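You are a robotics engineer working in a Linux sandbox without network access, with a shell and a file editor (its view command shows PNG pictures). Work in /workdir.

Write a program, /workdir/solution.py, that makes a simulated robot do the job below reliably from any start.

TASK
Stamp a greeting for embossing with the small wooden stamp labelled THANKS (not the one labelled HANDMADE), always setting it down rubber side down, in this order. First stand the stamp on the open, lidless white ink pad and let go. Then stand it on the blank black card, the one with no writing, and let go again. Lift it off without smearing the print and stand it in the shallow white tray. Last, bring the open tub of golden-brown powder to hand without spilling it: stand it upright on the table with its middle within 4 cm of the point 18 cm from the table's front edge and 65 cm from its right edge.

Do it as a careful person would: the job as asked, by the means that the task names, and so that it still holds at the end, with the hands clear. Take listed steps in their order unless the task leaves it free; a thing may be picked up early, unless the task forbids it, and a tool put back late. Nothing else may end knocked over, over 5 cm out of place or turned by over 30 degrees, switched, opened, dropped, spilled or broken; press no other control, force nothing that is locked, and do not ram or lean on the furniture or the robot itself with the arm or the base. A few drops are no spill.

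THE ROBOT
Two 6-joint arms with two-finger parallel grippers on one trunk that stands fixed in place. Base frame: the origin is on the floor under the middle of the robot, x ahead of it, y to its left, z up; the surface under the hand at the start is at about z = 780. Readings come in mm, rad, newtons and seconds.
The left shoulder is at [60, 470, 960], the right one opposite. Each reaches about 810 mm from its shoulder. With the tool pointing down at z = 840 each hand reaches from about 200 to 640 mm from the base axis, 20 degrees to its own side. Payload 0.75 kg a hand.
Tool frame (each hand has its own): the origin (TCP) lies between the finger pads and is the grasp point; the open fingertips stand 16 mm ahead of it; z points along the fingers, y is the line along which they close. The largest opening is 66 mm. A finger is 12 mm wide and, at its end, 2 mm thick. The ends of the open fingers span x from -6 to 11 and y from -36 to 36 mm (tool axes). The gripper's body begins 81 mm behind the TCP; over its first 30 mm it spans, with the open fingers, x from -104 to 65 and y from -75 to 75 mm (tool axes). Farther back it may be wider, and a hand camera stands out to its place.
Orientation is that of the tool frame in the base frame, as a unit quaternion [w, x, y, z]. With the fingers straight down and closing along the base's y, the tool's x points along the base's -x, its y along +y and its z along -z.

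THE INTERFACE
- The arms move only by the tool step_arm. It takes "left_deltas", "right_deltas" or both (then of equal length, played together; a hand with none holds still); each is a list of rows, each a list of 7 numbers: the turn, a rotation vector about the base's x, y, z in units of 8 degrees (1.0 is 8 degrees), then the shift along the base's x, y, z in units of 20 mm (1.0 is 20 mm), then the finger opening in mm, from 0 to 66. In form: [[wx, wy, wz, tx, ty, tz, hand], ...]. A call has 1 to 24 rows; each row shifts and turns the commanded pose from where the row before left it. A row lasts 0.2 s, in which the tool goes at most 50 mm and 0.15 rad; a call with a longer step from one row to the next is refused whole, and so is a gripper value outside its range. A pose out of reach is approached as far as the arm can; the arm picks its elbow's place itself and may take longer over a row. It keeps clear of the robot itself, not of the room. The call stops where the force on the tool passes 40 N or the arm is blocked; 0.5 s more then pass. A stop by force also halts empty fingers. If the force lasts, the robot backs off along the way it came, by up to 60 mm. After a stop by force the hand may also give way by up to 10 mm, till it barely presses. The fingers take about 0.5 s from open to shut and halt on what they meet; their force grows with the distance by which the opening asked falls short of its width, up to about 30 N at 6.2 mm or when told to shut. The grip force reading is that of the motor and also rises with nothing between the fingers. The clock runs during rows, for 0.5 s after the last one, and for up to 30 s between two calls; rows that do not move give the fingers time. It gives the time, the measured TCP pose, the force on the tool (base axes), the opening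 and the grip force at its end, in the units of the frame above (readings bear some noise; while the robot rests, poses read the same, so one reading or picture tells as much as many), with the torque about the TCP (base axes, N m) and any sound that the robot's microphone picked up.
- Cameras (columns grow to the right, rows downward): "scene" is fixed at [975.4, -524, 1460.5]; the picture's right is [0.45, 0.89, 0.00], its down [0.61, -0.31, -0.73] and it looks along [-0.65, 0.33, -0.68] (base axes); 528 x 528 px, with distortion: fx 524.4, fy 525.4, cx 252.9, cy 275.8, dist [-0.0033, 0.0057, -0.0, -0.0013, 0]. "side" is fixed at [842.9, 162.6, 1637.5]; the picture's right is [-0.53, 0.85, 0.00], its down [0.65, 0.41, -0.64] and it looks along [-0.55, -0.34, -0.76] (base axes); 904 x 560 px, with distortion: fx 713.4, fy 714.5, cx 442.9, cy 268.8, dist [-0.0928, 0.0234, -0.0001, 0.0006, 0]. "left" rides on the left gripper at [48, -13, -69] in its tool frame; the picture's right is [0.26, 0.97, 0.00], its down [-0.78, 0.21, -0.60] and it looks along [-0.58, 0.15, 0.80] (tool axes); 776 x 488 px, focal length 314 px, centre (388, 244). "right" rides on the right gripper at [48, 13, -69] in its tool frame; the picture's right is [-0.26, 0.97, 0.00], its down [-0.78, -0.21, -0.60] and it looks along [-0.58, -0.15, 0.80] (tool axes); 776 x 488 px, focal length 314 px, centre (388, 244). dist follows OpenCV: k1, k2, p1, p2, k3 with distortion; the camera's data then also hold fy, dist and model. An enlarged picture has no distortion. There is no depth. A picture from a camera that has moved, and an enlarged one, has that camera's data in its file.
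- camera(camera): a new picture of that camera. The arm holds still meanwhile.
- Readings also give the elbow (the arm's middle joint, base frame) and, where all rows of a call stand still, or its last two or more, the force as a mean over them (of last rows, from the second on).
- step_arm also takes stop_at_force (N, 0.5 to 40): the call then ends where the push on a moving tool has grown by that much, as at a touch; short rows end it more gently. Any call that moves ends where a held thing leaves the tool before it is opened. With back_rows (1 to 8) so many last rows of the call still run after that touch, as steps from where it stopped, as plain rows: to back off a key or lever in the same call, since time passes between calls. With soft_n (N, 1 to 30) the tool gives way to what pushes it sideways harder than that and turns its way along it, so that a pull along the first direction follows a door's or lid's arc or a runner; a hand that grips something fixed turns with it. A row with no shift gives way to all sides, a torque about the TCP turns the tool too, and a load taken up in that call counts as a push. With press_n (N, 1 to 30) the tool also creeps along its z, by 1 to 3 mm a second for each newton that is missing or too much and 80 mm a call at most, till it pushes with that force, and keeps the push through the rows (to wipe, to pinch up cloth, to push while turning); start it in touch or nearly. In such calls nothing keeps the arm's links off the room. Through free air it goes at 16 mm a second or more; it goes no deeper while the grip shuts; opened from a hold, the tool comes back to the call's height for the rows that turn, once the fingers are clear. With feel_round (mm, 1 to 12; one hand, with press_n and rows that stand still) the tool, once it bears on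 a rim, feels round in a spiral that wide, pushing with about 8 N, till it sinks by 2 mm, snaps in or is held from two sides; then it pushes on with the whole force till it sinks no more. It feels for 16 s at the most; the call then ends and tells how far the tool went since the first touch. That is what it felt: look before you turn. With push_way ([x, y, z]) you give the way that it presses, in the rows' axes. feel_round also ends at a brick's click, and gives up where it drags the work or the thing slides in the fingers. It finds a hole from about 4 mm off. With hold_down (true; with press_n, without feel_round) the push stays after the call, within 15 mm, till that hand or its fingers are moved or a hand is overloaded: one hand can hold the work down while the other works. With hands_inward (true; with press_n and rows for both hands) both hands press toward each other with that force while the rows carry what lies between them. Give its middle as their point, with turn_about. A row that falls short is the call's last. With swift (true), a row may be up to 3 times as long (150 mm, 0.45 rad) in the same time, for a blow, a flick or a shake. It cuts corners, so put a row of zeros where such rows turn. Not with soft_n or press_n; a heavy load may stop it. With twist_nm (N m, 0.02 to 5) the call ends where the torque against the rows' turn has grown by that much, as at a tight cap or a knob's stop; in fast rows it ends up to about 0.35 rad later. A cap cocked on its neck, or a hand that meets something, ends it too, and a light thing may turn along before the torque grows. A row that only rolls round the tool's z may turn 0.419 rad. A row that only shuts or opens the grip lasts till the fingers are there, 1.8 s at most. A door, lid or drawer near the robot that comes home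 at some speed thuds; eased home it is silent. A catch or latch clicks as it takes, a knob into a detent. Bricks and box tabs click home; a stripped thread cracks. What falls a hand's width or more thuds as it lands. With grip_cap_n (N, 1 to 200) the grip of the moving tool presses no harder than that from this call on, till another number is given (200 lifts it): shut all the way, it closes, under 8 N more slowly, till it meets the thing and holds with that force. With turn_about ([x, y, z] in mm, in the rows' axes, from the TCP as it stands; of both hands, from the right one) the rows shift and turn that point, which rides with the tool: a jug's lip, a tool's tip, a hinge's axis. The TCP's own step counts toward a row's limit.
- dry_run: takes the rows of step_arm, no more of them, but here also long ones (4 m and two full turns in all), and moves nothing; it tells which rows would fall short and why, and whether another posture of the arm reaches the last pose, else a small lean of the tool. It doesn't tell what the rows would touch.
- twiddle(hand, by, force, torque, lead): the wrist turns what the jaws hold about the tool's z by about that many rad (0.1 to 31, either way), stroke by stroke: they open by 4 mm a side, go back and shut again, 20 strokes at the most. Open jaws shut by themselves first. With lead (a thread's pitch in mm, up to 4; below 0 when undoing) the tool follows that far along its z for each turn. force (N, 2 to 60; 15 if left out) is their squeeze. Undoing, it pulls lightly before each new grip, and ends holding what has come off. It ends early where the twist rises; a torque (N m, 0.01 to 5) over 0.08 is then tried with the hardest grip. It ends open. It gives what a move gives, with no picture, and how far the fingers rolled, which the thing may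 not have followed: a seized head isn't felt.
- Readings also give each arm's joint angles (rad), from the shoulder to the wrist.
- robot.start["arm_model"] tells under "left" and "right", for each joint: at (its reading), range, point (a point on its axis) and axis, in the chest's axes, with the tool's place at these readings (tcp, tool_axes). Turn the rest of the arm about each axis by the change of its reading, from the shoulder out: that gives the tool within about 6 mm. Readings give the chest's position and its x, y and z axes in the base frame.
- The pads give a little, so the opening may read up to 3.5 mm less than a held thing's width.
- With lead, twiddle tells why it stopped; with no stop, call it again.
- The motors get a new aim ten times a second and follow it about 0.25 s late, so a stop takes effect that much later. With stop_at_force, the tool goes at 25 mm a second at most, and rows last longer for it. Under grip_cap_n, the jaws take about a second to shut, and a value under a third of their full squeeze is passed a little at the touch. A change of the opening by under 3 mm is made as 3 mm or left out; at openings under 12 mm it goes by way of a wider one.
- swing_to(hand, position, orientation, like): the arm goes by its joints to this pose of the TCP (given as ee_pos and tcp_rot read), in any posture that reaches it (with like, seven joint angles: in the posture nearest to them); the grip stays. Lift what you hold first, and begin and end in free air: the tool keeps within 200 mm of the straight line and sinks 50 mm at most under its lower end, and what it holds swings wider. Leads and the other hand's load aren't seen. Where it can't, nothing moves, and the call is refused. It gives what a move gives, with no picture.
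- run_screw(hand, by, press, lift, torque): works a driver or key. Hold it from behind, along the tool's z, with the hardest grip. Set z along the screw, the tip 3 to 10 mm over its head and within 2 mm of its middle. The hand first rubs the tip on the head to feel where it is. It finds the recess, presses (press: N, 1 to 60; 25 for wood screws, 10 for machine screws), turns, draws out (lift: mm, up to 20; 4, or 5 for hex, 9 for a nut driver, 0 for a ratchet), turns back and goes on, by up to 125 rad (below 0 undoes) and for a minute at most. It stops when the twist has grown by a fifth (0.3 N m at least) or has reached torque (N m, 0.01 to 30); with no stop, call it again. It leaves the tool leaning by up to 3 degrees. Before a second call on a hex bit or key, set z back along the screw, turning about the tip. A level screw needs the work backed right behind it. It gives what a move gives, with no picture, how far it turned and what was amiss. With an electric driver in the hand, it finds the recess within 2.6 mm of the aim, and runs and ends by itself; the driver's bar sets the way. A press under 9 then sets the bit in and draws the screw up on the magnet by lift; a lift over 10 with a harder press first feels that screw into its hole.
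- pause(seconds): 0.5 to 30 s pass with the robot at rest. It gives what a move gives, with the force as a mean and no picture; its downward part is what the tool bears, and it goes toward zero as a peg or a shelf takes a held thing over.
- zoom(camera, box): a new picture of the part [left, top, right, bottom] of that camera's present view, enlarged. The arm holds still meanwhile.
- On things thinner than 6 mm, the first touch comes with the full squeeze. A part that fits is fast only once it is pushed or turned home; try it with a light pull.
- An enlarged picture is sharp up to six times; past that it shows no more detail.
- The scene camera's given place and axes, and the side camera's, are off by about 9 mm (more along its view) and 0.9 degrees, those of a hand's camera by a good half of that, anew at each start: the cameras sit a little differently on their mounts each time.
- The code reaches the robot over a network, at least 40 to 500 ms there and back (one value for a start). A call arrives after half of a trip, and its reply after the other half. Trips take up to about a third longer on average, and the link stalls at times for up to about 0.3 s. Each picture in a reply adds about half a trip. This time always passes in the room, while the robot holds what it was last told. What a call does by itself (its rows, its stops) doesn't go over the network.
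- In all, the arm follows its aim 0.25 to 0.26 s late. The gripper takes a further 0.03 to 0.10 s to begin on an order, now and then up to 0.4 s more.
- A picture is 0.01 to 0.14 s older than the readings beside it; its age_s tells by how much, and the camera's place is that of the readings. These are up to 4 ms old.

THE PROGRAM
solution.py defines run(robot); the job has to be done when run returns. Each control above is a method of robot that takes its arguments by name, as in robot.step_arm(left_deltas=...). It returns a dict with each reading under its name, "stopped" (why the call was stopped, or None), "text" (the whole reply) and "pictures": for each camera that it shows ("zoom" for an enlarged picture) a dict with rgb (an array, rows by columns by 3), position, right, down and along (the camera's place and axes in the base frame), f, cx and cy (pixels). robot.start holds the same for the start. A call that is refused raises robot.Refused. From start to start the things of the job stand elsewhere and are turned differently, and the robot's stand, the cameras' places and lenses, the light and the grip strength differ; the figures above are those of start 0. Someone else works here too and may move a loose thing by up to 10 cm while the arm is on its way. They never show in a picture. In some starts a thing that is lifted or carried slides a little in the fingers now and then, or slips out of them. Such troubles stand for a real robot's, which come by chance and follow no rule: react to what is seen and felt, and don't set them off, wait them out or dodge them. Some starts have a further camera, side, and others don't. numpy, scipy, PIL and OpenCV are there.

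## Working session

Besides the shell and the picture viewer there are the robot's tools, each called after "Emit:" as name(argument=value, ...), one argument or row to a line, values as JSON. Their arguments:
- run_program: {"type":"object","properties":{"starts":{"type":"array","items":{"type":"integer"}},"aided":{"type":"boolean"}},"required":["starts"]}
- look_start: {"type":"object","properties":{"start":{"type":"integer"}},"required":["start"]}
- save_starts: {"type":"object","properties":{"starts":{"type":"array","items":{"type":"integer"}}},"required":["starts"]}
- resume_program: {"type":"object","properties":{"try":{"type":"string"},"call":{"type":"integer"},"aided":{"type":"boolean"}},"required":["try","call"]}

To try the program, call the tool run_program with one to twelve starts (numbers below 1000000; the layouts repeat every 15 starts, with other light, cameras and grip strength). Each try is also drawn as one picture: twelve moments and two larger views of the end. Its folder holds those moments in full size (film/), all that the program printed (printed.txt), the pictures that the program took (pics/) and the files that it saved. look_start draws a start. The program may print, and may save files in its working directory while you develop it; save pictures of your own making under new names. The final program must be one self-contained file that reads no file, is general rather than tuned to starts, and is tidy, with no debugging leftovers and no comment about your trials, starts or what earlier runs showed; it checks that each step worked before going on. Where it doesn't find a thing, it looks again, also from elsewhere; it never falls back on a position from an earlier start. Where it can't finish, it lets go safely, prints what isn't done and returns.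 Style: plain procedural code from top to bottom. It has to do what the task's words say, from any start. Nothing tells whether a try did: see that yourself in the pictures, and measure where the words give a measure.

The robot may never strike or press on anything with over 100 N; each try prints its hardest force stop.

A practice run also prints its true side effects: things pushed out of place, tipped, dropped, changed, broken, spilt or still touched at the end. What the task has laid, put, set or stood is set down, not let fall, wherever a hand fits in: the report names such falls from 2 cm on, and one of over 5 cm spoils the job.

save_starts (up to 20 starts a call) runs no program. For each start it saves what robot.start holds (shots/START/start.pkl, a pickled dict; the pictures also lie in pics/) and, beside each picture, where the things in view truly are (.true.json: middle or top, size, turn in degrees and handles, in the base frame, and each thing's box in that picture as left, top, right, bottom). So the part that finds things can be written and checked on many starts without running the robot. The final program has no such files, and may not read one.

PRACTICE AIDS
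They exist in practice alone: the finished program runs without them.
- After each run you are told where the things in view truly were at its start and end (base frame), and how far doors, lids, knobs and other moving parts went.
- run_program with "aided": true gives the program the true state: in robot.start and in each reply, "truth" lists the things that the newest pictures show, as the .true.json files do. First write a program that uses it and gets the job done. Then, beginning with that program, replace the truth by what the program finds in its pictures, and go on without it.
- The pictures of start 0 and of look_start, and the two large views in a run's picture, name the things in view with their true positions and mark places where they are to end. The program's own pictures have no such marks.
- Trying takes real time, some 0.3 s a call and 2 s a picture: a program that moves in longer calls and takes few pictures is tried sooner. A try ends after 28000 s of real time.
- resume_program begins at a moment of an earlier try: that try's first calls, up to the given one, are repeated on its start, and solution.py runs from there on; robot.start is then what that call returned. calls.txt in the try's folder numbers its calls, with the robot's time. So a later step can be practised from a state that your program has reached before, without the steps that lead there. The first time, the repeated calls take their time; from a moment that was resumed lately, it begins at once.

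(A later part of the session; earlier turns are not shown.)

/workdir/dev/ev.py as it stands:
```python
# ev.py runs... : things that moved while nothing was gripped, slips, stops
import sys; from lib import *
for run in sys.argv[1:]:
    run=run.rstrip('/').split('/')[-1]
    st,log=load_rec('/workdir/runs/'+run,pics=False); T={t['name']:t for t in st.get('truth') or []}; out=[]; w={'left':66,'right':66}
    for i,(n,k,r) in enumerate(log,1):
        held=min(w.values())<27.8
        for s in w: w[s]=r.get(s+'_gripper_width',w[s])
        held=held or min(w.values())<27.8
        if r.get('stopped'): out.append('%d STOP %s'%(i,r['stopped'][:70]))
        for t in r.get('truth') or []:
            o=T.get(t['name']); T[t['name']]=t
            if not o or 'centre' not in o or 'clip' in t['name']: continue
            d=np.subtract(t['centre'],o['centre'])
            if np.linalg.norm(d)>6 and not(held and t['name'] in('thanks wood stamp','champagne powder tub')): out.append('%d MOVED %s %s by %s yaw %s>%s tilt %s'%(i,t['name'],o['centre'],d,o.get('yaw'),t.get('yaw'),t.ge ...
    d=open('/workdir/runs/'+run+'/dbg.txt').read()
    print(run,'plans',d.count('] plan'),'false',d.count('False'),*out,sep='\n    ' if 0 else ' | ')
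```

Emit:
run_program(
  starts=[0,4,8,9,10,11,12,13],
  aided=true,
)

```text
start 0: the program ran to its end; ended at 281 s after 199 calls; force stops 0; side effects: none; picture: runs/013_start0/film.png
truly, at the start (base frame, mm): thanks wood stamp middle [398.0, -374.0, 793.0], turned -87.0 degrees; clear ink pad middle [306.0, -257.0, 787.0], turned -61.0 degrees; blank black card middle [400.0, -120.0, 780.0], its own corners [[365.0, -81.0, 780.0], [369.0, -163.0, 780.0], [435.0, -159.0, 780.0], [431.0, -77.0, 780.0]], 100% lying open; powder catch tray middle [332.0, 49.0, 791.0], turned -5.0 degrees; champagne powder tub middle [648.0, -350.0, 807.0], turned -72.0 degrees; table front strip top [375.0, -250.0, 780.0], turned -90.0 degrees; thank you stamp middle [600.0, 19.0, 788.0], turned -90.0 degrees; left clip middle [632.0, -302.0, 822.0], turned to 62.0 degrees (shut 0.0, open 95.0); right clip middle [665.0, -400.0, 816.0], turned to 96.0 degrees (shut 0.0, open 95.0); love stamp middle [618.0, 27.0, 788.0], turned -90.0 degrees; dandelion seed stamp middle [618.0, -44.0, 788.0], turned -90.0 degrees; powder spoon middle [550.0, -635.0, 787.0], turned 82.0 degrees; big dandelion stamp middle [629.0, -31.0, 788.0], turned -90.0 degrees; second dandelion stamp middle [630.0, -12.0, 788.0], turned -90.0 degrees; clear stamp sheet middle [658.0, 17.0, 786.0], turned -66.0 degrees; blank cream card middle [565.0, 250.0, 780.0], its own corners [[535.0, 297.0, 780.0], [529.0, 207.0, 780.0], [595.0, 203.0, 780.0], [601.0, 292.0, 780.0]], 100% lying open
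truly, at the end (base frame, mm): thanks wood stamp middle [333.0, 51.0, 797.0], turned 26.0 degrees; clear ink pad middle [305.0, -257.0, 787.0], turned -61.0 degrees; blank black card middle [399.0, -119.0, 780.0], its own corners [[364.0, -80.0, 780.0], [368.0, -162.0, 780.0], [434.0, -159.0, 780.0], [430.0, -77.0, 780.0]], 100% lying open; powder catch tray middle [332.0, 50.0, 791.0], turned -5.0 degrees; champagne powder tub middle [417.0, -403.0, 801.0], turned -72.0 degrees; table front strip top [375.0, -250.0, 780.0], turned -90.0 degrees; right clip middle [433.0, -453.0, 810.0], turned to 96.0 degrees (shut 0.0, open 95.0); left clip middle [401.0, -355.0, 816.0], turned to 62.0 degrees (shut 0.0, open 95.0); white gift tag middle [560.0, 475.0, 780.0], its own corners [[540.0, 505.0, 780.0], [534.0, 435.0, 780.0], [579.0, 431.0, 780.0], [585.0, 501.0, 780.0]], 100% lying open; kraft gift tag middle [560.0, 365.0, 780.0], its own corners [[535.0, 391.0, 780.0], [540.0, 321.0, 780.0], [586.0, 325.0, 780.0], [581.0, 394.0, 780.0]], 100% lying open; powder spoon middle [550.0, -635.0, 787.0], turned 82.0 degrees; blank cream card middle [565.0, 250.0, 780.0], its own corners [[535.0, 297.0, 780.0], [529.0, 207.0, 780.0], [595.0, 203.0, 780.0], [601.0, 292.0, 780.0]], 100% lying open; heat tool switch middle [625.0, -754.0, 835.0], slid to 0.0 (shut 0.0, open 8.0); coral ink lid middle [670.0, 250.0, 793.0], turned -94.0 degrees
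truly, parts that move: left clip turns from 0 (shut) to 95 (open) degrees: 62 at the start, 62 to 62 on the way, 62 at the end; right clip turns from 0 (shut) to 95 (open) degrees: 96 at the start, 96 to 96 on the way, 96 at the end; heat tool switch slides from 0 (shut) to 8 (open) mm: 0 at the start, 0 to 0 on the way, 0 at the end
All steps are done.

start 4: the program ran to its end; ended at 389 s after 235 calls; force stops 0; side effects: none; picture: runs/013_start4/film.png
truly, at the start (base frame, mm): thanks wood stamp middle [489.0, -222.0, 793.0], turned -13.0 degrees; clear ink pad middle [340.0, -116.0, 787.0], turned 66.0 degrees; blank black card middle [450.0, -70.0, 780.0], its own corners [[415.0, -31.0, 780.0], [419.0, -113.0, 780.0], [485.0, -109.0, 780.0], [481.0, -27.0, 780.0]], 100% lying open; powder catch tray middle [465.0, 160.0, 791.0], turned 68.0 degrees; champagne powder tub middle [689.0, -335.0, 807.0], turned 151.0 degrees; table front strip top [425.0, -200.0, 780.0], turned -90.0 degrees; right clip middle [643.0, -309.0, 816.0], turned to 96.0 degrees (shut 0.0, open 95.0); thank you stamp middle [650.0, 69.0, 788.0], turned -90.0 degrees; left clip middle [733.0, -360.0, 822.0], turned to 62.0 degrees (shut 0.0, open 95.0); powder spoon middle [600.0, -585.0, 787.0], turned 82.0 degrees; love stamp middle [668.0, 77.0, 788.0], turned -90.0 degrees; big dandelion stamp middle [679.0, 19.0, 788.0], turned -90.0 degrees; second dandelion stamp middle [680.0, 38.0, 788.0], turned -90.0 degrees; clear stamp sheet middle [708.0, 67.0, 786.0], turned -66.0 degrees; wish stamp middle [726.0, 101.0, 788.0], turned -90.0 degrees; blank cream card middle [615.0, 300.0, 780.0], its own corners [[585.0, 347.0, 780.0], [579.0, 257.0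, 780.0], [645.0, 253.0, 780.0], [651.0, 343.0, 780.0]], 100% lying open
truly, at the end (base frame, mm): thanks wood stamp middle [466.0, 161.0, 797.0], turned -82.0 degrees; clear ink pad middle [340.0, -116.0, 787.0], turned 66.0 degrees; blank black card middle [448.0, -70.0, 780.0], its own corners [[413.0, -31.0, 780.0], [418.0, -113.0, 780.0], [484.0, -109.0, 780.0], [479.0, -27.0, 780.0]], 100% lying open; powder catch tray middle [465.0, 160.0, 791.0], turned 68.0 degrees; champagne powder tub middle [470.0, -351.0, 801.0], turned 144.0 degrees; table front strip top [425.0, -200.0, 780.0], turned -90.0 degrees; right clip middle [427.0, -320.0, 810.0], turned to 96.1 degrees (shut 0.0, open 95.0); left clip middle [511.0, -381.0, 816.0], turned to 62.1 degrees (shut 0.0, open 95.0); kraft gift tag middle [610.0, 415.0, 780.0], its own corners [[585.0, 441.0, 780.0], [590.0, 371.0, 780.0], [636.0, 375.0, 780.0], [631.0, 445.0, 780.0]], 100% lying open; powder spoon middle [600.0, -585.0, 787.0], turned 82.0 degrees; white gift tag middle [610.0, 525.0, 780.0], its own corners [[590.0, 555.0, 780.0], [583.0, 485.0, 780.0], [629.0, 481.0, 780.0], [635.0, 551.0, 780.0]], 100% lying open; blank cream card middle [615.0, 300.0, 780.0], its own corners [[585.0, 347.0, 780.0], [579.0, 257.0, 780.0], [645.0, 253.0, 780.0], [651.0, 343.0, 780.0]], 100% lying open; handmade wood stamp middle [710.0, 500.0, 793.0], turned -98.0 degrees
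truly, parts that move: right clip turns from 0 (shut) to 95 (open) degrees: 96 at the start, 96 to 96.1 on the way, 96.1 at the end; left clip turns from 0 (shut) to 95 (open) degrees: 62 at the start, 62 to 62.1 on the way, 62.1 at the end; heat tool switch slides from 0 (shut) to 8 (open) mm: 0 at the start, 0 to 0 on the way, 0 at the end
All steps are done.

start 8: the program ran to its end; ended at 324 s after 199 calls; force stops 0; side effects: none; picture: runs/013_start8/film.png
truly, at the start (base frame, mm): thanks wood stamp middle [373.0, -288.0, 793.0], turned -44.0 degrees; clear ink pad middle [288.0, -182.0, 787.0], turned -13.0 degrees; blank black card middle [350.0, -70.0, 780.0], its own corners [[315.0, -31.0, 780.0], [319.0, -113.0, 780.0], [385.0, -109.0, 780.0], [381.0, -27.0, 780.0]], 100% lying open; powder catch tray middle [379.0, 168.0, 791.0], turned 86.0 degrees; champagne powder tub middle [659.0, -328.0, 807.0], turned -93.0 degrees; table front strip top [325.0, -200.0, 780.0], turned -90.0 degrees; big dandelion stamp middle [579.0, 19.0, 788.0], turned -90.0 degrees; love stamp middle [568.0, 77.0, 788.0], turned -90.0 degrees; second dandelion stamp middle [580.0, 38.0, 788.0], turned -90.0 degrees; right clip middle [656.0, -381.0, 816.0], turned to 96.0 degrees (shut 0.0, open 95.0); powder spoon middle [500.0, -585.0, 787.0], turned 82.0 degrees; clear stamp sheet middle [608.0, 67.0, 786.0], turned -66.0 degrees; left clip middle [662.0, -277.0, 822.0], turned to 62.0 degrees (shut 0.0, open 95.0); wish stamp middle [626.0, 101.0, 788.0], turned -90.0 degrees; sage ink lid middle [620.0, 185.0, 793.0], turned -85.0 degrees; sage ink pad middle [620.0, 185.0, 787.0], turned -85.0 degrees
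truly, at the end (base frame, mm): thanks wood stamp middle [381.0, 171.0, 797.0], turned -4.0 degrees; clear ink pad middle [288.0, -183.0, 787.0], turned -13.0 degrees; blank black card middle [351.0, -69.0, 780.0], its own corners [[315.0, -31.0, 780.0], [321.0, -113.0, 780.0], [386.0, -108.0, 780.0], [381.0, -26.0, 780.0]], 100% lying open; powder catch tray middle [379.0, 168.0, 791.0], turned 86.0 degrees; champagne powder tub middle [374.0, -348.0, 801.0], turned -109.0 degrees; table front strip top [325.0, -200.0, 780.0], turned -90.0 degrees; right clip middle [357.0, -398.0, 810.0], turned to 96.0 degrees (shut 0.0, open 95.0); left clip middle [391.0, -300.0, 816.0], turned to 62.0 degrees (shut 0.0, open 95.0); powder spoon middle [500.0, -585.0, 787.0], turned 82.0 degrees; kraft gift tag middle [510.0, 415.0, 780.0], its own corners [[485.0, 441.0, 780.0], [490.0, 371.0, 780.0], [536.0, 375.0, 780.0], [531.0, 444.0, 780.0]], 100% lying open; white gift tag middle [510.0, 525.0, 780.0], its own corners [[490.0, 555.0, 780.0], [484.0, 485.0, 780.0], [529.0, 481.0, 780.0], [535.0, 551.0, 780.0]], 100% lying open; blank cream card middle [515.0, 300.0, 780.0], its own corners [[485.0, 347.0, 780.0], [479.0, 257.0, 780.0], [545.0, 253.0, 780.0], [551.0, 342.0, 780.0]], 100% lying open; handmade wood stamp middle [610.0, 500.0, 793.0], turned -98.0 degrees; heat tool switch middle [575.0, -704.0, 835.0], slid to 0.0 (shut 0.0, open 8.0); coral ink lid middle [620.0, 300.0, 793.0], turned -94.0 degrees; heat tool middle [575.0, -701.0, 805.0], turned -82.0 degrees
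truly, parts that move: right clip turns from 0 (shut) to 95 (open) degrees: 96 at the start, 96 to 96 on the way, 96 at the end; left clip turns from 0 (shut) to 95 (open) degrees: 62 at the start, 62 to 62 on the way, 62 at the end; heat tool switch slides from 0 (shut) to 8 (open) mm: 0 at the start, 0 to 0 on the way, 0 at the end
All steps are done.

start 9: the program ran to its end; ended at 360 s after 214 calls; force stops 0; side effects: none; picture: runs/013_start9/film.png
truly, at the start (base frame, mm): thanks wood stamp middle [521.0, -160.0, 793.0], turned -143.0 degrees; clear ink pad middle [335.0, -194.0, 787.0], turned -144.0 degrees; blank black card middle [450.0, -70.0, 780.0], its own corners [[415.0, -31.0, 780.0], [419.0, -113.0, 780.0], [485.0, -109.0, 780.0], [481.0, -27.0, 780.0]], 100% lying open; powder catch tray middle [467.0, 119.0, 791.0], turned 142.0 degrees; champagne powder tub middle [749.0, -272.0, 807.0], turned 75.0 degrees; table front strip top [425.0, -200.0, 780.0], turned -90.0 degrees; thank you stamp middle [650.0, 69.0, 788.0], turned -90.0 degrees; dandelion seed stamp middle [668.0, 6.0, 788.0], turned -90.0 degrees; love stamp middle [668.0, 77.0, 788.0], turned -90.0 degrees; powder spoon middle [600.0, -585.0, 787.0], turned 82.0 degrees; big dandelion stamp middle [679.0, 19.0, 788.0], turned -90.0 degrees; second dandelion stamp middle [680.0, 38.0, 788.0], turned -90.0 degrees; hello stamp middle [689.0, 91.0, 788.0], turned -90.0 degrees; left clip middle [736.0, -321.0, 822.0], turned to 62.0 degrees (shut 0.0, open 95.0); clear stamp sheet middle [708.0, 67.0, 786.0], turned -66.0 degrees; wish stamp middle [726.0, 101.0, 788.0], turned -90.0 degrees
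truly, at the end (base frame, mm): thanks wood stamp middle [466.0, 118.0, 797.0], turned -158.0 degrees; clear ink pad middle [336.0, -195.0, 787.0], turned -144.0 degrees; blank black card middle [449.0, -70.0, 780.0], its own corners [[413.0, -31.0, 780.0], [419.0, -113.0, 780.0], [485.0, -109.0, 780.0], [479.0, -27.0, 780.0]], 100% lying open; powder catch tray middle [468.0, 119.0, 791.0], turned 142.0 degrees; champagne powder tub middle [467.0, -351.0, 801.0], turned 75.0 degrees; table front strip top [425.0, -200.0, 780.0], turned -90.0 degrees; left clip middle [454.0, -400.0, 816.0], turned to 62.0 degrees (shut 0.0, open 95.0); right clip middle [481.0, -300.0, 810.0], turned to 96.0 degrees (shut 0.0, open 95.0); powder spoon middle [600.0, -585.0, 787.0], turned 82.0 degrees; kraft gift tag middle [610.0, 415.0, 780.0], its own corners [[585.0, 441.0, 780.0], [590.0, 371.0, 780.0], [636.0, 375.0, 780.0], [631.0, 445.0, 780.0]], 100% lying open; white gift tag middle [610.0, 525.0, 780.0], its own corners [[590.0, 555.0, 780.0], [583.0, 485.0, 780.0], [629.0, 481.0, 780.0], [635.0, 551.0, 780.0]], 100% lying open; blank cream card middle [615.0, 300.0, 780.0], its own corners [[585.0, 347.0, 780.0], [579.0, 257.0, 780.0], [645.0, 253.0, 780.0], [651.0, 343.0, 780.0]], 100% lying open
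truly, parts that move: left clip turns from 0 (shut) to 95 (open) degrees: 62 at the start, 62 to 62 on the way, 62 at the end; right clip turns from 0 (shut) to 95 (open) degrees: 96 at the start, 96 to 96 on the way, 96 at the end; heat tool switch slides from 0 (shut) to 8 (open) mm: 0 at the start, 0 to 0 on the way, 0 at the end
All steps are done.

start 10: the program ran to its end; ended at 349 s after 204 calls; force stops 0; side effects: none; picture: runs/013_start10/film.png
truly, at the start (base frame, mm): thanks wood stamp middle [282.0, -68.0, 793.0], turned -169.0 degrees; clear ink pad middle [405.0, -165.0, 787.0], turned 100.0 degrees; blank black card middle [350.0, -20.0, 780.0], its own corners [[315.0, 19.0, 780.0], [319.0, -63.0, 780.0], [385.0, -59.0, 780.0], [381.0, 23.0, 780.0]], 100% lying open; powder catch tray middle [344.0, 191.0, 791.0], turned -97.0 degrees; champagne powder tub middle [697.0, -225.0, 807.0], turned -141.0 degrees; table front strip top [325.0, -150.0, 780.0], turned -90.0 degrees; powder spoon middle [500.0, -535.0, 787.0], turned 82.0 degrees; right clip middle [656.0, -258.0, 816.0], turned to 96.0 degrees (shut 0.0, open 95.0); thank you stamp middle [550.0, 119.0, 788.0], turned -90.0 degrees; love stamp middle [568.0, 127.0, 788.0], turned -90.0 degrees; big dandelion stamp middle [579.0, 69.0, 788.0], turned -90.0 degrees; second dandelion stamp middle [580.0, 88.0, 788.0], turned -90.0 degrees; heat tool switch middle [576.0, -654.0, 835.0], slid to 0.0 (shut 0.0, open 8.0); left clip middle [737.0, -193.0, 822.0], turned to 62.0 degrees (shut 0.0, open 95.0); hello stamp middle [589.0, 141.0, 788.0], turned -90.0 degrees; clear stamp sheet middle [608.0, 117.0, 786.0], turned -66.0 degrees
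truly, at the end (base frame, mm): thanks wood stamp middle [342.0, 194.0, 797.0], turned 113.0 degrees; clear ink pad middle [403.0, -165.0, 787.0], turned 100.0 degrees; blank black card middle [350.0, -20.0, 780.0], its own corners [[314.0, 19.0, 780.0], [320.0, -63.0, 780.0], [386.0, -58.0, 780.0], [380.0, 23.0, 780.0]], 100% lying open; powder catch tray middle [344.0, 191.0, 791.0], turned -98.0 degrees; champagne powder tub middle [387.0, -301.0, 801.0], turned 174.0 degrees; table front strip top [325.0, -150.0, 780.0], turned -90.0 degrees; right clip middle [335.0, -295.0, 810.0], turned to 96.0 degrees (shut 0.0, open 95.0); left clip middle [437.0, -307.0, 816.0], turned to 62.0 degrees (shut 0.0, open 95.0); powder spoon middle [500.0, -535.0, 787.0], turned 82.0 degrees; kraft gift tag middle [510.0, 465.0, 780.0], its own corners [[485.0, 491.0, 780.0], [490.0, 421.0, 780.0], [536.0, 425.0, 780.0], [531.0, 495.0, 780.0]], 100% lying open; blank cream card middle [515.0, 350.0, 780.0], its own corners [[485.0, 397.0, 780.0], [479.0, 307.0, 780.0], [545.0, 303.0, 780.0], [551.0, 393.0, 780.0]], 100% lying open; white gift tag middle [510.0, 575.0, 780.0], its own corners [[490.0, 605.0, 780.0], [483.0, 535.0, 780.0], [529.0, 531.0, 780.0], [535.0, 601.0, 780.0]], 100% lying open; heat tool switch middle [576.0, -654.0, 835.0], slid to 0.0 (shut 0.0, open 8.0); heat tool middle [575.0, -651.0, 805.0], turned -82.0 degrees; fine brush middle [485.0, -710.0, 785.0], turned -88.0 degrees; coral ink lid middle [620.0, 350.0, 793.0], turned -94.0 degrees
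truly, parts that move: right clip turns from 0 (shut) to 95 (open) degrees: 96 at the start, 96 to 96 on the way, 96 at the end; heat tool switch slides from 0 (shut) to 8 (open) mm: 0 at the start, 0 to 0 on the way, 0 at the end; left clip turns from 0 (shut) to 95 (open) degrees: 62 at the start, 62 to 62 on the way, 62 at the end
All steps are done.

start 11: the program ran to its end; ended at 414 s after 251 calls; force stops 1, the hardest at 40 N; side effects: none; picture: runs/013_start11/film.png
truly, at the start (base frame, mm): thanks wood stamp middle [351.0, -218.0, 793.0], turned -68.0 degrees; clear ink pad middle [244.0, -131.0, 787.0], turned 10.0 degrees; blank black card middle [350.0, -70.0, 780.0], its own corners [[315.0, -31.0, 780.0], [319.0, -113.0, 780.0], [385.0, -109.0, 780.0], [381.0, -27.0, 780.0]], 100% lying open; powder catch tray middle [294.0, 197.0, 791.0], turned 124.0 degrees; champagne powder tub middle [698.0, -266.0, 807.0], turned -85.0 degrees; table front strip top [325.0, -200.0, 780.0], turned -90.0 degrees; thank you stamp middle [550.0, 69.0, 788.0], turned -90.0 degrees; love stamp middle [568.0, 77.0, 788.0], turned -90.0 degrees; big dandelion stamp middle [579.0, 19.0, 788.0], turned -90.0 degrees; second dandelion stamp middle [580.0, 38.0, 788.0], turned -90.0 degrees; hello stamp middle [589.0, 91.0, 788.0], turned -90.0 degrees; clear stamp sheet middle [608.0, 67.0, 786.0], turned -66.0 degrees; wish stamp middle [626.0, 101.0, 788.0], turned -90.0 degrees; sage ink lid middle [620.0, 185.0, 793.0], turned -85.0 degrees; sage ink pad middle [620.0, 185.0, 787.0], turned -85.0 degrees; blank cream card middle [515.0, 300.0, 780.0], its own corners [[485.0, 347.0, 780.0], [479.0, 257.0, 780.0], [545.0, 253.0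, 780.0], [551.0, 343.0, 780.0]], 100% lying open
truly, at the end (base frame, mm): thanks wood stamp middle [297.0, 199.0, 797.0], turned 34.0 degrees; clear ink pad middle [244.0, -131.0, 787.0], turned 10.0 degrees; blank black card middle [350.0, -70.0, 780.0], its own corners [[315.0, -31.0, 780.0], [319.0, -113.0, 780.0], [385.0, -110.0, 780.0], [381.0, -28.0, 780.0]], 100% lying open; powder catch tray middle [294.0, 197.0, 791.0], turned 124.0 degrees; champagne powder tub middle [358.0, -345.0, 801.0], turned -76.0 degrees; table front strip top [325.0, -200.0, 780.0], turned -90.0 degrees; right clip middle [371.0, -396.0, 810.0], turned to 96.1 degrees (shut 0.0, open 95.0); left clip middle [345.0, -296.0, 816.0], turned to 62.1 degrees (shut 0.0, open 95.0); kraft gift tag middle [510.0, 415.0, 780.0], its own corners [[485.0, 441.0, 780.0], [490.0, 371.0, 780.0], [536.0, 375.0, 780.0], [531.0, 445.0, 780.0]], 100% lying open; powder spoon middle [500.0, -585.0, 787.0], turned 82.0 degrees; white gift tag middle [510.0, 525.0, 780.0], its own corners [[490.0, 555.0, 780.0], [483.0, 485.0, 780.0], [529.0, 481.0, 780.0], [535.0, 551.0, 780.0]], 100% lying open; blank cream card middle [515.0, 300.0, 780.0], its own corners [[485.0, 347.0, 780.0], [479.0, 257.0, 780.0], [545.0, 253.0, 780.0], [551.0, 343.0, 780.0]], 100% lying open; handmade wood stamp middle [610.0, 500.0, 793.0], turned -98.0 degrees; heat tool switch middle [576.0, -704.0, 835.0], slid to 0.0 (shut 0.0, open 8.0); coral ink lid middle [620.0, 300.0, 793.0], turned -94.0 degrees; coral ink pad middle [620.0, 300.0, 787.0], turned -94.0 degrees
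truly, parts that move: right clip turns from 0 (shut) to 95 (open) degrees: 96 at the start, 96 to 96.1 on the way, 96.1 at the end; left clip turns from 0 (shut) to 95 (open) degrees: 62 at the start, 62 to 62.1 on the way, 62.1 at the end; heat tool switch slides from 0 (shut) to 8 (open) mm: 0 at the start, 0 to 0 on the way, 0 at the end
All steps are done.

start 12: the program ran to its end; ended at 358 s after 222 calls; force stops 0; side effects: none; picture: runs/013_start12/film.png
truly, at the start (base frame, mm): thanks wood stamp middle [396.0, -235.0, 793.0], turned -78.0 degrees; clear ink pad middle [282.0, -78.0, 787.0], turned -172.0 degrees; blank black card middle [400.0, -20.0, 780.0], its own corners [[365.0, 19.0, 780.0], [369.0, -63.0, 780.0], [435.0, -59.0, 780.0], [431.0, 23.0, 780.0]], 100% lying open; powder catch tray middle [413.0, 159.0, 791.0], turned 139.0 degrees; champagne powder tub middle [600.0, -200.0, 807.0], turned -16.0 degrees; table front strip top [375.0, -150.0, 780.0], turned -90.0 degrees; left clip middle [551.0, -186.0, 822.0], turned to 62.0 degrees (shut 0.0, open 95.0); powder spoon middle [550.0, -535.0, 787.0], turned 82.0 degrees; right clip middle [650.0, -215.0, 816.0], turned to 96.0 degrees (shut 0.0, open 95.0); thank you stamp middle [600.0, 119.0, 788.0], turned -90.0 degrees; dandelion seed stamp middle [618.0, 56.0, 788.0], turned -90.0 degrees; love stamp middle [618.0, 127.0, 788.0], turned -90.0 degrees; big dandelion stamp middle [629.0, 69.0, 788.0], turned -90.0 degrees; second dandelion stamp middle [630.0, 88.0, 788.0], turned -90.0 degrees; heat tool switch middle [625.0, -654.0, 835.0], slid to 0.0 (shut 0.0, open 8.0)
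truly, at the end (base frame, mm): thanks wood stamp middle [415.0, 157.0, 797.0], turned 109.0 degrees; clear ink pad middle [282.0, -78.0, 787.0], turned -172.0 degrees; blank black card middle [398.0, -20.0, 780.0], its own corners [[363.0, 19.0, 780.0], [367.0, -63.0, 780.0], [433.0, -60.0, 780.0], [429.0, 22.0, 780.0]], 100% lying open; powder catch tray middle [413.0, 159.0, 791.0], turned 139.0 degrees; champagne powder tub middle [424.0, -301.0, 801.0], turned -20.0 degrees; table front strip top [375.0, -150.0, 780.0], turned -90.0 degrees; left clip middle [376.0, -283.0, 816.0], turned to 62.0 degrees (shut 0.0, open 95.0); right clip middle [473.0, -319.0, 810.0], turned to 96.0 degrees (shut 0.0, open 95.0); powder spoon middle [550.0, -535.0, 787.0], turned 82.0 degrees; kraft gift tag middle [560.0, 465.0, 780.0], its own corners [[535.0, 491.0, 780.0], [540.0, 421.0, 780.0], [586.0, 425.0, 780.0], [581.0, 494.0, 780.0]], 100% lying open; blank cream card middle [565.0, 350.0, 780.0], its own corners [[535.0, 397.0, 780.0], [529.0, 307.0, 780.0], [595.0, 303.0, 780.0], [601.0, 392.0, 780.0]], 100% lying open; heat tool switch middle [625.0, -654.0, 835.0], slid to 0.0 (shut 0.0, open 8.0); fine brush middle [535.0, -710.0, 785.0], turned -88.0 degrees; heat tool middle [625.0, -651.0, 805.0], turned -82.0 degrees; coral ink lid middle [670.0, 350.0, 793.0], turned -94.0 degrees; coral ink pad middle [670.0, 350.0, 787.0], turned -94.0 degrees
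truly, parts that move: left clip turns from 0 (shut) to 95 (open) degrees: 62 at the start, 62 to 62 on the way, 62 at the end; right clip turns from 0 (shut) to 95 (open) degrees: 96 at the start, 96 to 96 on the way, 96 at the end; heat tool switch slides from 0 (shut) to 8 (open) mm: 0 at the start, 0 to 0 on the way, 0 at the end
All steps are done.

start 13: the program ran to its end; ended at 335 s after 206 calls; force stops 0; side effects: none; picture: runs/013_start13/film.png
truly, at the start (base frame, mm): thanks wood stamp middle [458.0, -269.0, 793.0], turned -23.0 degrees; clear ink pad middle [323.0, -223.0, 787.0], turned 38.0 degrees; blank black card middle [400.0, -120.0, 780.0], its own corners [[365.0, -81.0, 780.0], [369.0, -163.0, 780.0], [435.0, -159.0, 780.0], [431.0, -77.0, 780.0]], 100% lying open; powder catch tray middle [334.0, 138.0, 791.0], turned 20.0 degrees; champagne powder tub middle [645.0, -367.0, 807.0], turned 80.0 degrees; table front strip top [375.0, -250.0, 780.0], turned -90.0 degrees; thank you stamp middle [600.0, 19.0, 788.0], turned -90.0 degrees; love stamp middle [618.0, 27.0, 788.0], turned -90.0 degrees; big dandelion stamp middle [629.0, -31.0, 788.0], turned -90.0 degrees; left clip middle [636.0, -417.0, 822.0], turned to 62.0 degrees (shut 0.0, open 95.0); second dandelion stamp middle [630.0, -12.0, 788.0], turned -90.0 degrees; clear stamp sheet middle [658.0, 17.0, 786.0], turned -66.0 degrees; powder spoon middle [550.0, -635.0, 787.0], turned 82.0 degrees; right clip middle [654.0, -315.0, 816.0], turned to 96.0 degrees (shut 0.0, open 95.0); blank cream card middle [565.0, 250.0, 780.0], its own corners [[535.0, 297.0, 780.0], [529.0, 207.0, 780.0], [595.0, 203.0, 780.0], [601.0, 292.0, 780.0]],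 100% lying open; wish stamp middle [676.0, 51.0, 788.0], turned -90.0 degrees
truly, at the end (base frame, mm): thanks wood stamp middle [307.0, 128.0, 797.0], turned 80.0 degrees; clear ink pad middle [322.0, -221.0, 787.0], turned 38.0 degrees; blank black card middle [400.0, -120.0, 780.0], its own corners [[365.0, -81.0, 780.0], [369.0, -163.0, 780.0], [435.0, -159.0, 780.0], [431.0, -77.0, 780.0]], 100% lying open; powder catch tray middle [334.0, 138.0, 791.0], turned 20.0 degrees; champagne powder tub middle [419.0, -399.0, 801.0], turned 80.0 degrees; table front strip top [375.0, -250.0, 780.0], turned -90.0 degrees; left clip middle [409.0, -449.0, 816.0], turned to 62.0 degrees (shut 0.0, open 95.0); right clip middle [428.0, -347.0, 810.0], turned to 96.0 degrees (shut 0.0, open 95.0); white gift tag middle [560.0, 475.0, 780.0], its own corners [[540.0, 505.0, 780.0], [534.0, 435.0, 780.0], [579.0, 431.0, 780.0], [585.0, 501.0, 780.0]], 100% lying open; kraft gift tag middle [560.0, 365.0, 780.0], its own corners [[535.0, 391.0, 780.0], [540.0, 321.0, 780.0], [586.0, 325.0, 780.0], [581.0, 394.0, 780.0]], 100% lying open; powder spoon middle [550.0, -635.0, 787.0], turned 82.0 degrees; blank cream card middle [565.0, 250.0, 780.0], its own corners [[535.0, 297.0, 780.0], [529.0, 207.0, 780.0], [595.0, 203.0, 780.0], [601.0, 292.0, 780.0]], 100% lying open; handmade wood stamp middle [660.0, 450.0, 793.0], turned -98.0 degrees; coral ink lid middle [670.0, 250.0, 793.0], turned -94.0 degrees; coral ink pad middle [670.0, 250.0, 787.0], turned -94.0 degrees
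truly, parts that move: left clip turns from 0 (shut) to 95 (open) degrees: 62 at the start, 62 to 62 on the way, 62 at the end; right clip turns from 0 (shut) to 95 (open) degrees: 96 at the start, 96 to 96 on the way, 96 at the end; heat tool switch slides from 0 (shut) to 8 (open) mm: 0 at the start, 0 to 0 on the way, 0 at the end
All steps are done.
```

```bash
cd /workdir && python3 dev/ev.py runs/013_* ; python3 dev/cardlog.py $(cd runs; ls -d 013_*)
```

```text
013_start0 | plans | 4 | false | 2
013_start10 | plans | 4 | false | 2
013_start11 | plans | 6 | false | 4 | 189 STOP stopped in row 5 (right hand): the held thing left the tool; the comma | 210 STOP stopped in row 10 (right hand): the held thing left the tool; the comm | 237 STOP stopped in row 7 (right hand): the force on the tool passed its limit 
013_start12 | plans | 5 | false | 3 | 181 STOP stopped in row 9 (right hand): the held thing left the tool; the comma
013_start13 | plans | 4 | false | 2
013_start4 | plans | 5 | false | 3 | 192 STOP stopped in row 9 (right hand): the held thing left the tool; the comma
013_start8 | plans | 4 | false | 2
013_start9 | plans | 4 | false | 2
013_start0
  121 r open card [-0.5   0.75] max 1.0 stamp [ 403. -117.  797.] [ 0.  1. -3.] 0.0 tilt 1 0
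  141 r shut card [-0.5  -0.25] max 1.0 stamp [ 403. -116.  794.] [ 2.  4. 13.] 0.0 tilt 0 1
013_start10
  112 r open card [-0.75  0.25] max 2.0 stamp [348. -21. 796.] [-1.  1. -2.] 2.0 tilt 1 0
  139 l shut card [0.75 0.  ] max 1.0 stamp [347. -20. 794.] [ 3. -4. 17.] 0.0 tilt 0 2
013_start11
  118 r open card [ 0.  -0.5] max 1.0 stamp [350. -68. 796.] [ 0. -1. -2.] 0.0 tilt 1 0
  143 l shut card [0. 0.] max 0.0 stamp [350. -69. 794.] [ 3. -4. 18.] 0.0 tilt 0 2
013_start12
  116 r open card [-0.5 -1. ] max 2.0 stamp [403. -17. 797.] [-1. -2. -3.] -1.0 tilt 1 0
  133  card [0.   0.25] max 1.0 stamp [402. -19. 794.] [0. 0. 0.] 0.0 tilt 0 0
  140 l shut card [-1.5   0.25] max 2.0 stamp [402. -19. 794.] [ 2. -3. 13.] 0.0 tilt 0 1
013_start13
  119 r open card [0. 0.] max 0.0 stamp [ 402. -118.  794.] [0. 0. 0.] 0.0 tilt 1 0
  142 r shut card [0. 0.] max 0.0 stamp [ 402. -118.  794.] [ 2.  4. 13.] 0.0 tilt 0 2
013_start4
  117 r open card [-1.  0.] max 2.0 stamp [451. -69. 796.] [-2.  0. -2.] 1.0 tilt 1 0
  151 l shut card [-0.5  0. ] max 1.0 stamp [449. -69. 794.] [ 3. -4. 18.] 0.0 tilt 0 2
013_start8
  102 r open card [-1.    0.25] max 2.0 stamp [350. -68. 797.] [-1.  0. -3.] 2.0 tilt 1 0
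  131 l shut card [1.75 0.25] max 2.0 stamp [349. -68. 794.] [ 3. -4. 18.] -1.0 tilt 0 2
013_start9
  119 r open card [-1.  0.] max 2.0 stamp [453. -70. 796.] [-1.  0. -2.] 1.0 tilt 1 0
  144 l shut card [0. 0.] max 0.0 stamp [452. -70. 794.] [ 0. -1.  8.] -1.0 tilt 0 1
```

```bash
cd /workdir && grep -v -E "centre|label|ease|touch|slack" runs/013_start11/dbg.txt | cut -c1-170
```

```text
[42 t=66] right [ 0.34 -0.05  0.31 -0.83 -1.32  1.46] [-0.03  1.03  0.79] [4.36 1.83 3.35]
[42 t=66] left [-0.41 -0.92 -0.29  1.57  1.26  1.15] [ 0.03 -1.03 -7.24] [ 1.15  1.7  -5.21]
[42 t=66] find stamp False 0.985 (array([ 353.28, -217.46,  806.14]), np.float64(-68.1815426174209), np.float64(1.2616711671516196))
[42 t=66] find pad 0.903 1.0 [ 246. -130.  795.] 9.5
[42 t=66] find card 0.994 1.0 [352.  -70.  780.4] 93.0
[42 t=66] find tray 0.971 1.0 [296. 198. 801.] 124.5
[42 t=66] find tub 0.87 1.0 [ 710. -266.  822.] 4.0
[42 t=66] goal [ 360.36 -346.    780.  ]
[42 t=66] plan pad 1.157 ('right', -68, 0, 50.0)
[61 t=121] # grasped 26.8 TRUE [358.0, -213.0, 808.0] -68.0 3
[62 t=121] slid [-1.47 -0.45 -5.25] [ 0.33 -1.04  0.09] 26.8
[67 t=130] slid [-0.4   0.15  0.65] [-0.33  0.82 -0.17] 26.8
[67 t=130] still pad 0.932 0.411
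[72 t=139] # delivered True TRUE [244.0, -130.0, 808.0] 9.0 0
[79 t=148] find pad 0.9 0.657 [ 244. -130.  795.] 9.5
[79 t=148] plan card 1.302 ('right', 10, 0, 50.0)
[95 t=166] # grasped 26.8 TRUE [247.0, -124.0, 829.0] 9.0 3
[96 t=166] slid [ 0.5  -0.27  0.54] [-0.36 -0.18 -0.29] 26.8
[100 t=175] slid [ -0.09   0.02 -11.89] [ 0.29 -0.47  0.27] 26.8
[100 t=175] still card 0.998 0.461
[103 t=178] slid [-0.06  0.02  0.1 ] [-0.11  0.09 -0.03] 26.8
[105 t=180] slid [-0.01 -0.    0.02] [-0.04  0.04 -0.01] 26.8
[107 t=181] slid [-0.02  0.01  0.03] [ 0.    0.03 -0.  ] 26.8
[109 t=182] slid [-0.01  0.    0.02] [-0.05  0.01 -0.01] 26.8
[111 t=184] slid [-0.  0.  0.] [0.05 0.02 0.01] 26.8
[113 t=185] slid [ 0. -0. -0.] [ 0.05 -0.01  0.02] 26.8
[115 t=186] slid [-0.02  0.01  0.04] [-0.02  0.05 -0.02] 26.8
[117 t=188] slid [ 0.01 -0.01 -0.02] [ 0.03 -0.02  0.01] 26.8
[117 t=188] # delivered True TRUE [350.0, -68.0, 796.0] -77.0 1
[125 t=202] find card 0.998 0.636 [352.  -70.  780.4] 93.0
[125 t=202] plan tray 1.319 ('left', -77, 22, 50.0)
[143 t=228] # grasped 26.8 TRUE [353.0, -73.0, 812.0] -77.0 2
[144 t=228] slid [ 2.36 -0.04 -1.1 ] [ 1.   -0.32  0.53] 26.8
[153 t=246] slid [ 1.28  0.09 -6.31] [-0.97  5.42 -0.54] 26.8
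[153 t=246] still tray 0.988 0.317
[158 t=254] # delivered True TRUE [298.0, 198.0, 797.0] 34.0 2
[166 t=264] find tray 0.979 0.806 [294. 198. 801.] 123.5
[169 t=272] find pad 0.952 1.0 [ 246. -130.  795.] 9.5
[171 t=277] find tub 0.959 1.0 [ 708. -264.  822.] 4.5
[171 t=277] rim 0.499 [ 700.5 -265.   828. ]
[171 t=277] plan tub 2.736 ('right', (-1, 0, -1), 0, 18, array([ 0.,  0., 42.]), 20)
[174 t=284] rim 0.395 [ 701.  -264.5  828. ]
[176 t=288] rim 0.372 [ 701.  -264.5  828. ]
[178 t=292] MOVED champagne powder tub [696.0, -266.0, 807.0] -86.0 [697.0, -267.0, 816.0] -86.0
[181 t=298] # pinched 8.3 TRUE [698.0, -266.0, 816.0] -86.0 12 62.0 96.0
[186 t=304] # tub lifted TRUE [697.0, -266.0, 832.0] -85.0 12 62.0 96.0
[186 t=308] MOVED champagne powder tub [697.0, -266.0, 832.0] -85.0 [614.0, -282.0, 835.0] -82.0
[187 t=311] MOVED champagne powder tub [614.0, -282.0, 835.0] -82.0 [531.0, -303.0, 832.0] -78.0
[188 t=313] MOVED champagne powder tub [531.0, -303.0, 832.0] -78.0 [504.0, -307.0, 807.0] -77.0
[189 t=313] STOPPED stopped in row 5 (right hand): the held thing left the tool; the commanded pose is now the measured one
[190 t=313] # tub delivered False TRUE [504.0, -307.0, 807.0] -77.0 0 62.1 96.1
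[197 t=324] find tub 0.91 0.994 [ 507.88 -307.55  822.  ] 16.0
[197 t=324] rim 0.428 [ 506.38 -306.55  828.  ]
[197 t=324] plan tub 0.128 ('right', (-1, 0, -1), 0, 5, array([ 0.,  0., 42.]), 14)
[200 t=330] rim 0.33 [ 506.88 -306.05  828.  ]
[202 t=333] rim 0.284 [ 506.38 -306.05  829.  ]
[207 t=344] # pinched 8.6 TRUE [503.0, -307.0, 808.0] -76.0 1 62.1 96.1
[207 t=345] MOVED champagne powder tub [503.0, -307.0, 808.0] -76.0 [502.0, -308.0, 822.0] -76.0
[209 t=345] # tub lifted TRUE [502.0, -308.0, 823.0] -76.0 2 62.1 96.1
[209 t=349] MOVED champagne powder tub [502.0, -308.0, 823.0] -76.0 [426.0, -329.0, 804.0] -76.0
[210 t=349] STOPPED stopped in row 10 (right hand): the held thing left the tool; the commanded pose is now the measured one
[211 t=349] # tub delivered False TRUE [426.0, -329.0, 804.0] -76.0 4 62.1 96.1
[218 t=361] find tub 0.809 1.0 [ 428.2  -330.16  822.  ] 13.0
[218 t=361] rim 0.426 [ 428.2  -328.66  826.  ]
[218 t=361] plan tub 0.128 ('right', (-1, 0, -1), 0, 5, array([ 0.,  0., 42.]), 14)
[221 t=367] rim 0.244 [ 427.7  -328.16  828.  ]
[224 t=372] rim 0.212 [ 427.2  -327.66  829.  ]
[229 t=378] # pinched 1.8 TRUE [421.0, -331.0, 801.0] -77.0 0 62.1 96.1
[229 t=379] MOVED champagne powder tub [421.0, -331.0, 801.0] -77.0 [421.0, -328.0, 817.0] -77.0
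[231 t=379] # tub lifted TRUE [421.0, -328.0, 817.0] -77.0 3 62.1 96.1
[231 t=382] MOVED champagne powder tub [421.0, -328.0, 817.0] -77.0 [354.0, -347.0, 816.0] -76.0
[233 t=382] # tub over TRUE [354.0, -347.0, 816.0] -76.0 3 62.1 96.1
[233 t=384] MOVED champagne powder tub [354.0, -347.0, 816.0] -76.0 [358.0, -345.0, 802.0] -76.0
[237 t=390] STOPPED stopped in row 7 (right hand): the force on the tool passed its limit at 40 N (the readings are from after the stop); the commanded pose is now the me
[239 t=391] # tub delivered True TRUE [358.0, -345.0, 801.0] -76.0 0 62.1 96.1
[245 t=401] find tub 0.802 1.0 [ 360.37 -346.83  822.  ] 14.0
[245 t=401] rim 0.395 [ 360.37 -344.83  823.  ]
[248 t=408] find stamp False 0.991 (array([298.55, 199.  , 806.81]), np.float64(34.27335322214157), np.float64(3.399348404272134))
[250 t=411] find tray 0.98 0.797 [294. 198. 801.] 123.5
[251 t=414] real time 865.218 cpu 66.738
```

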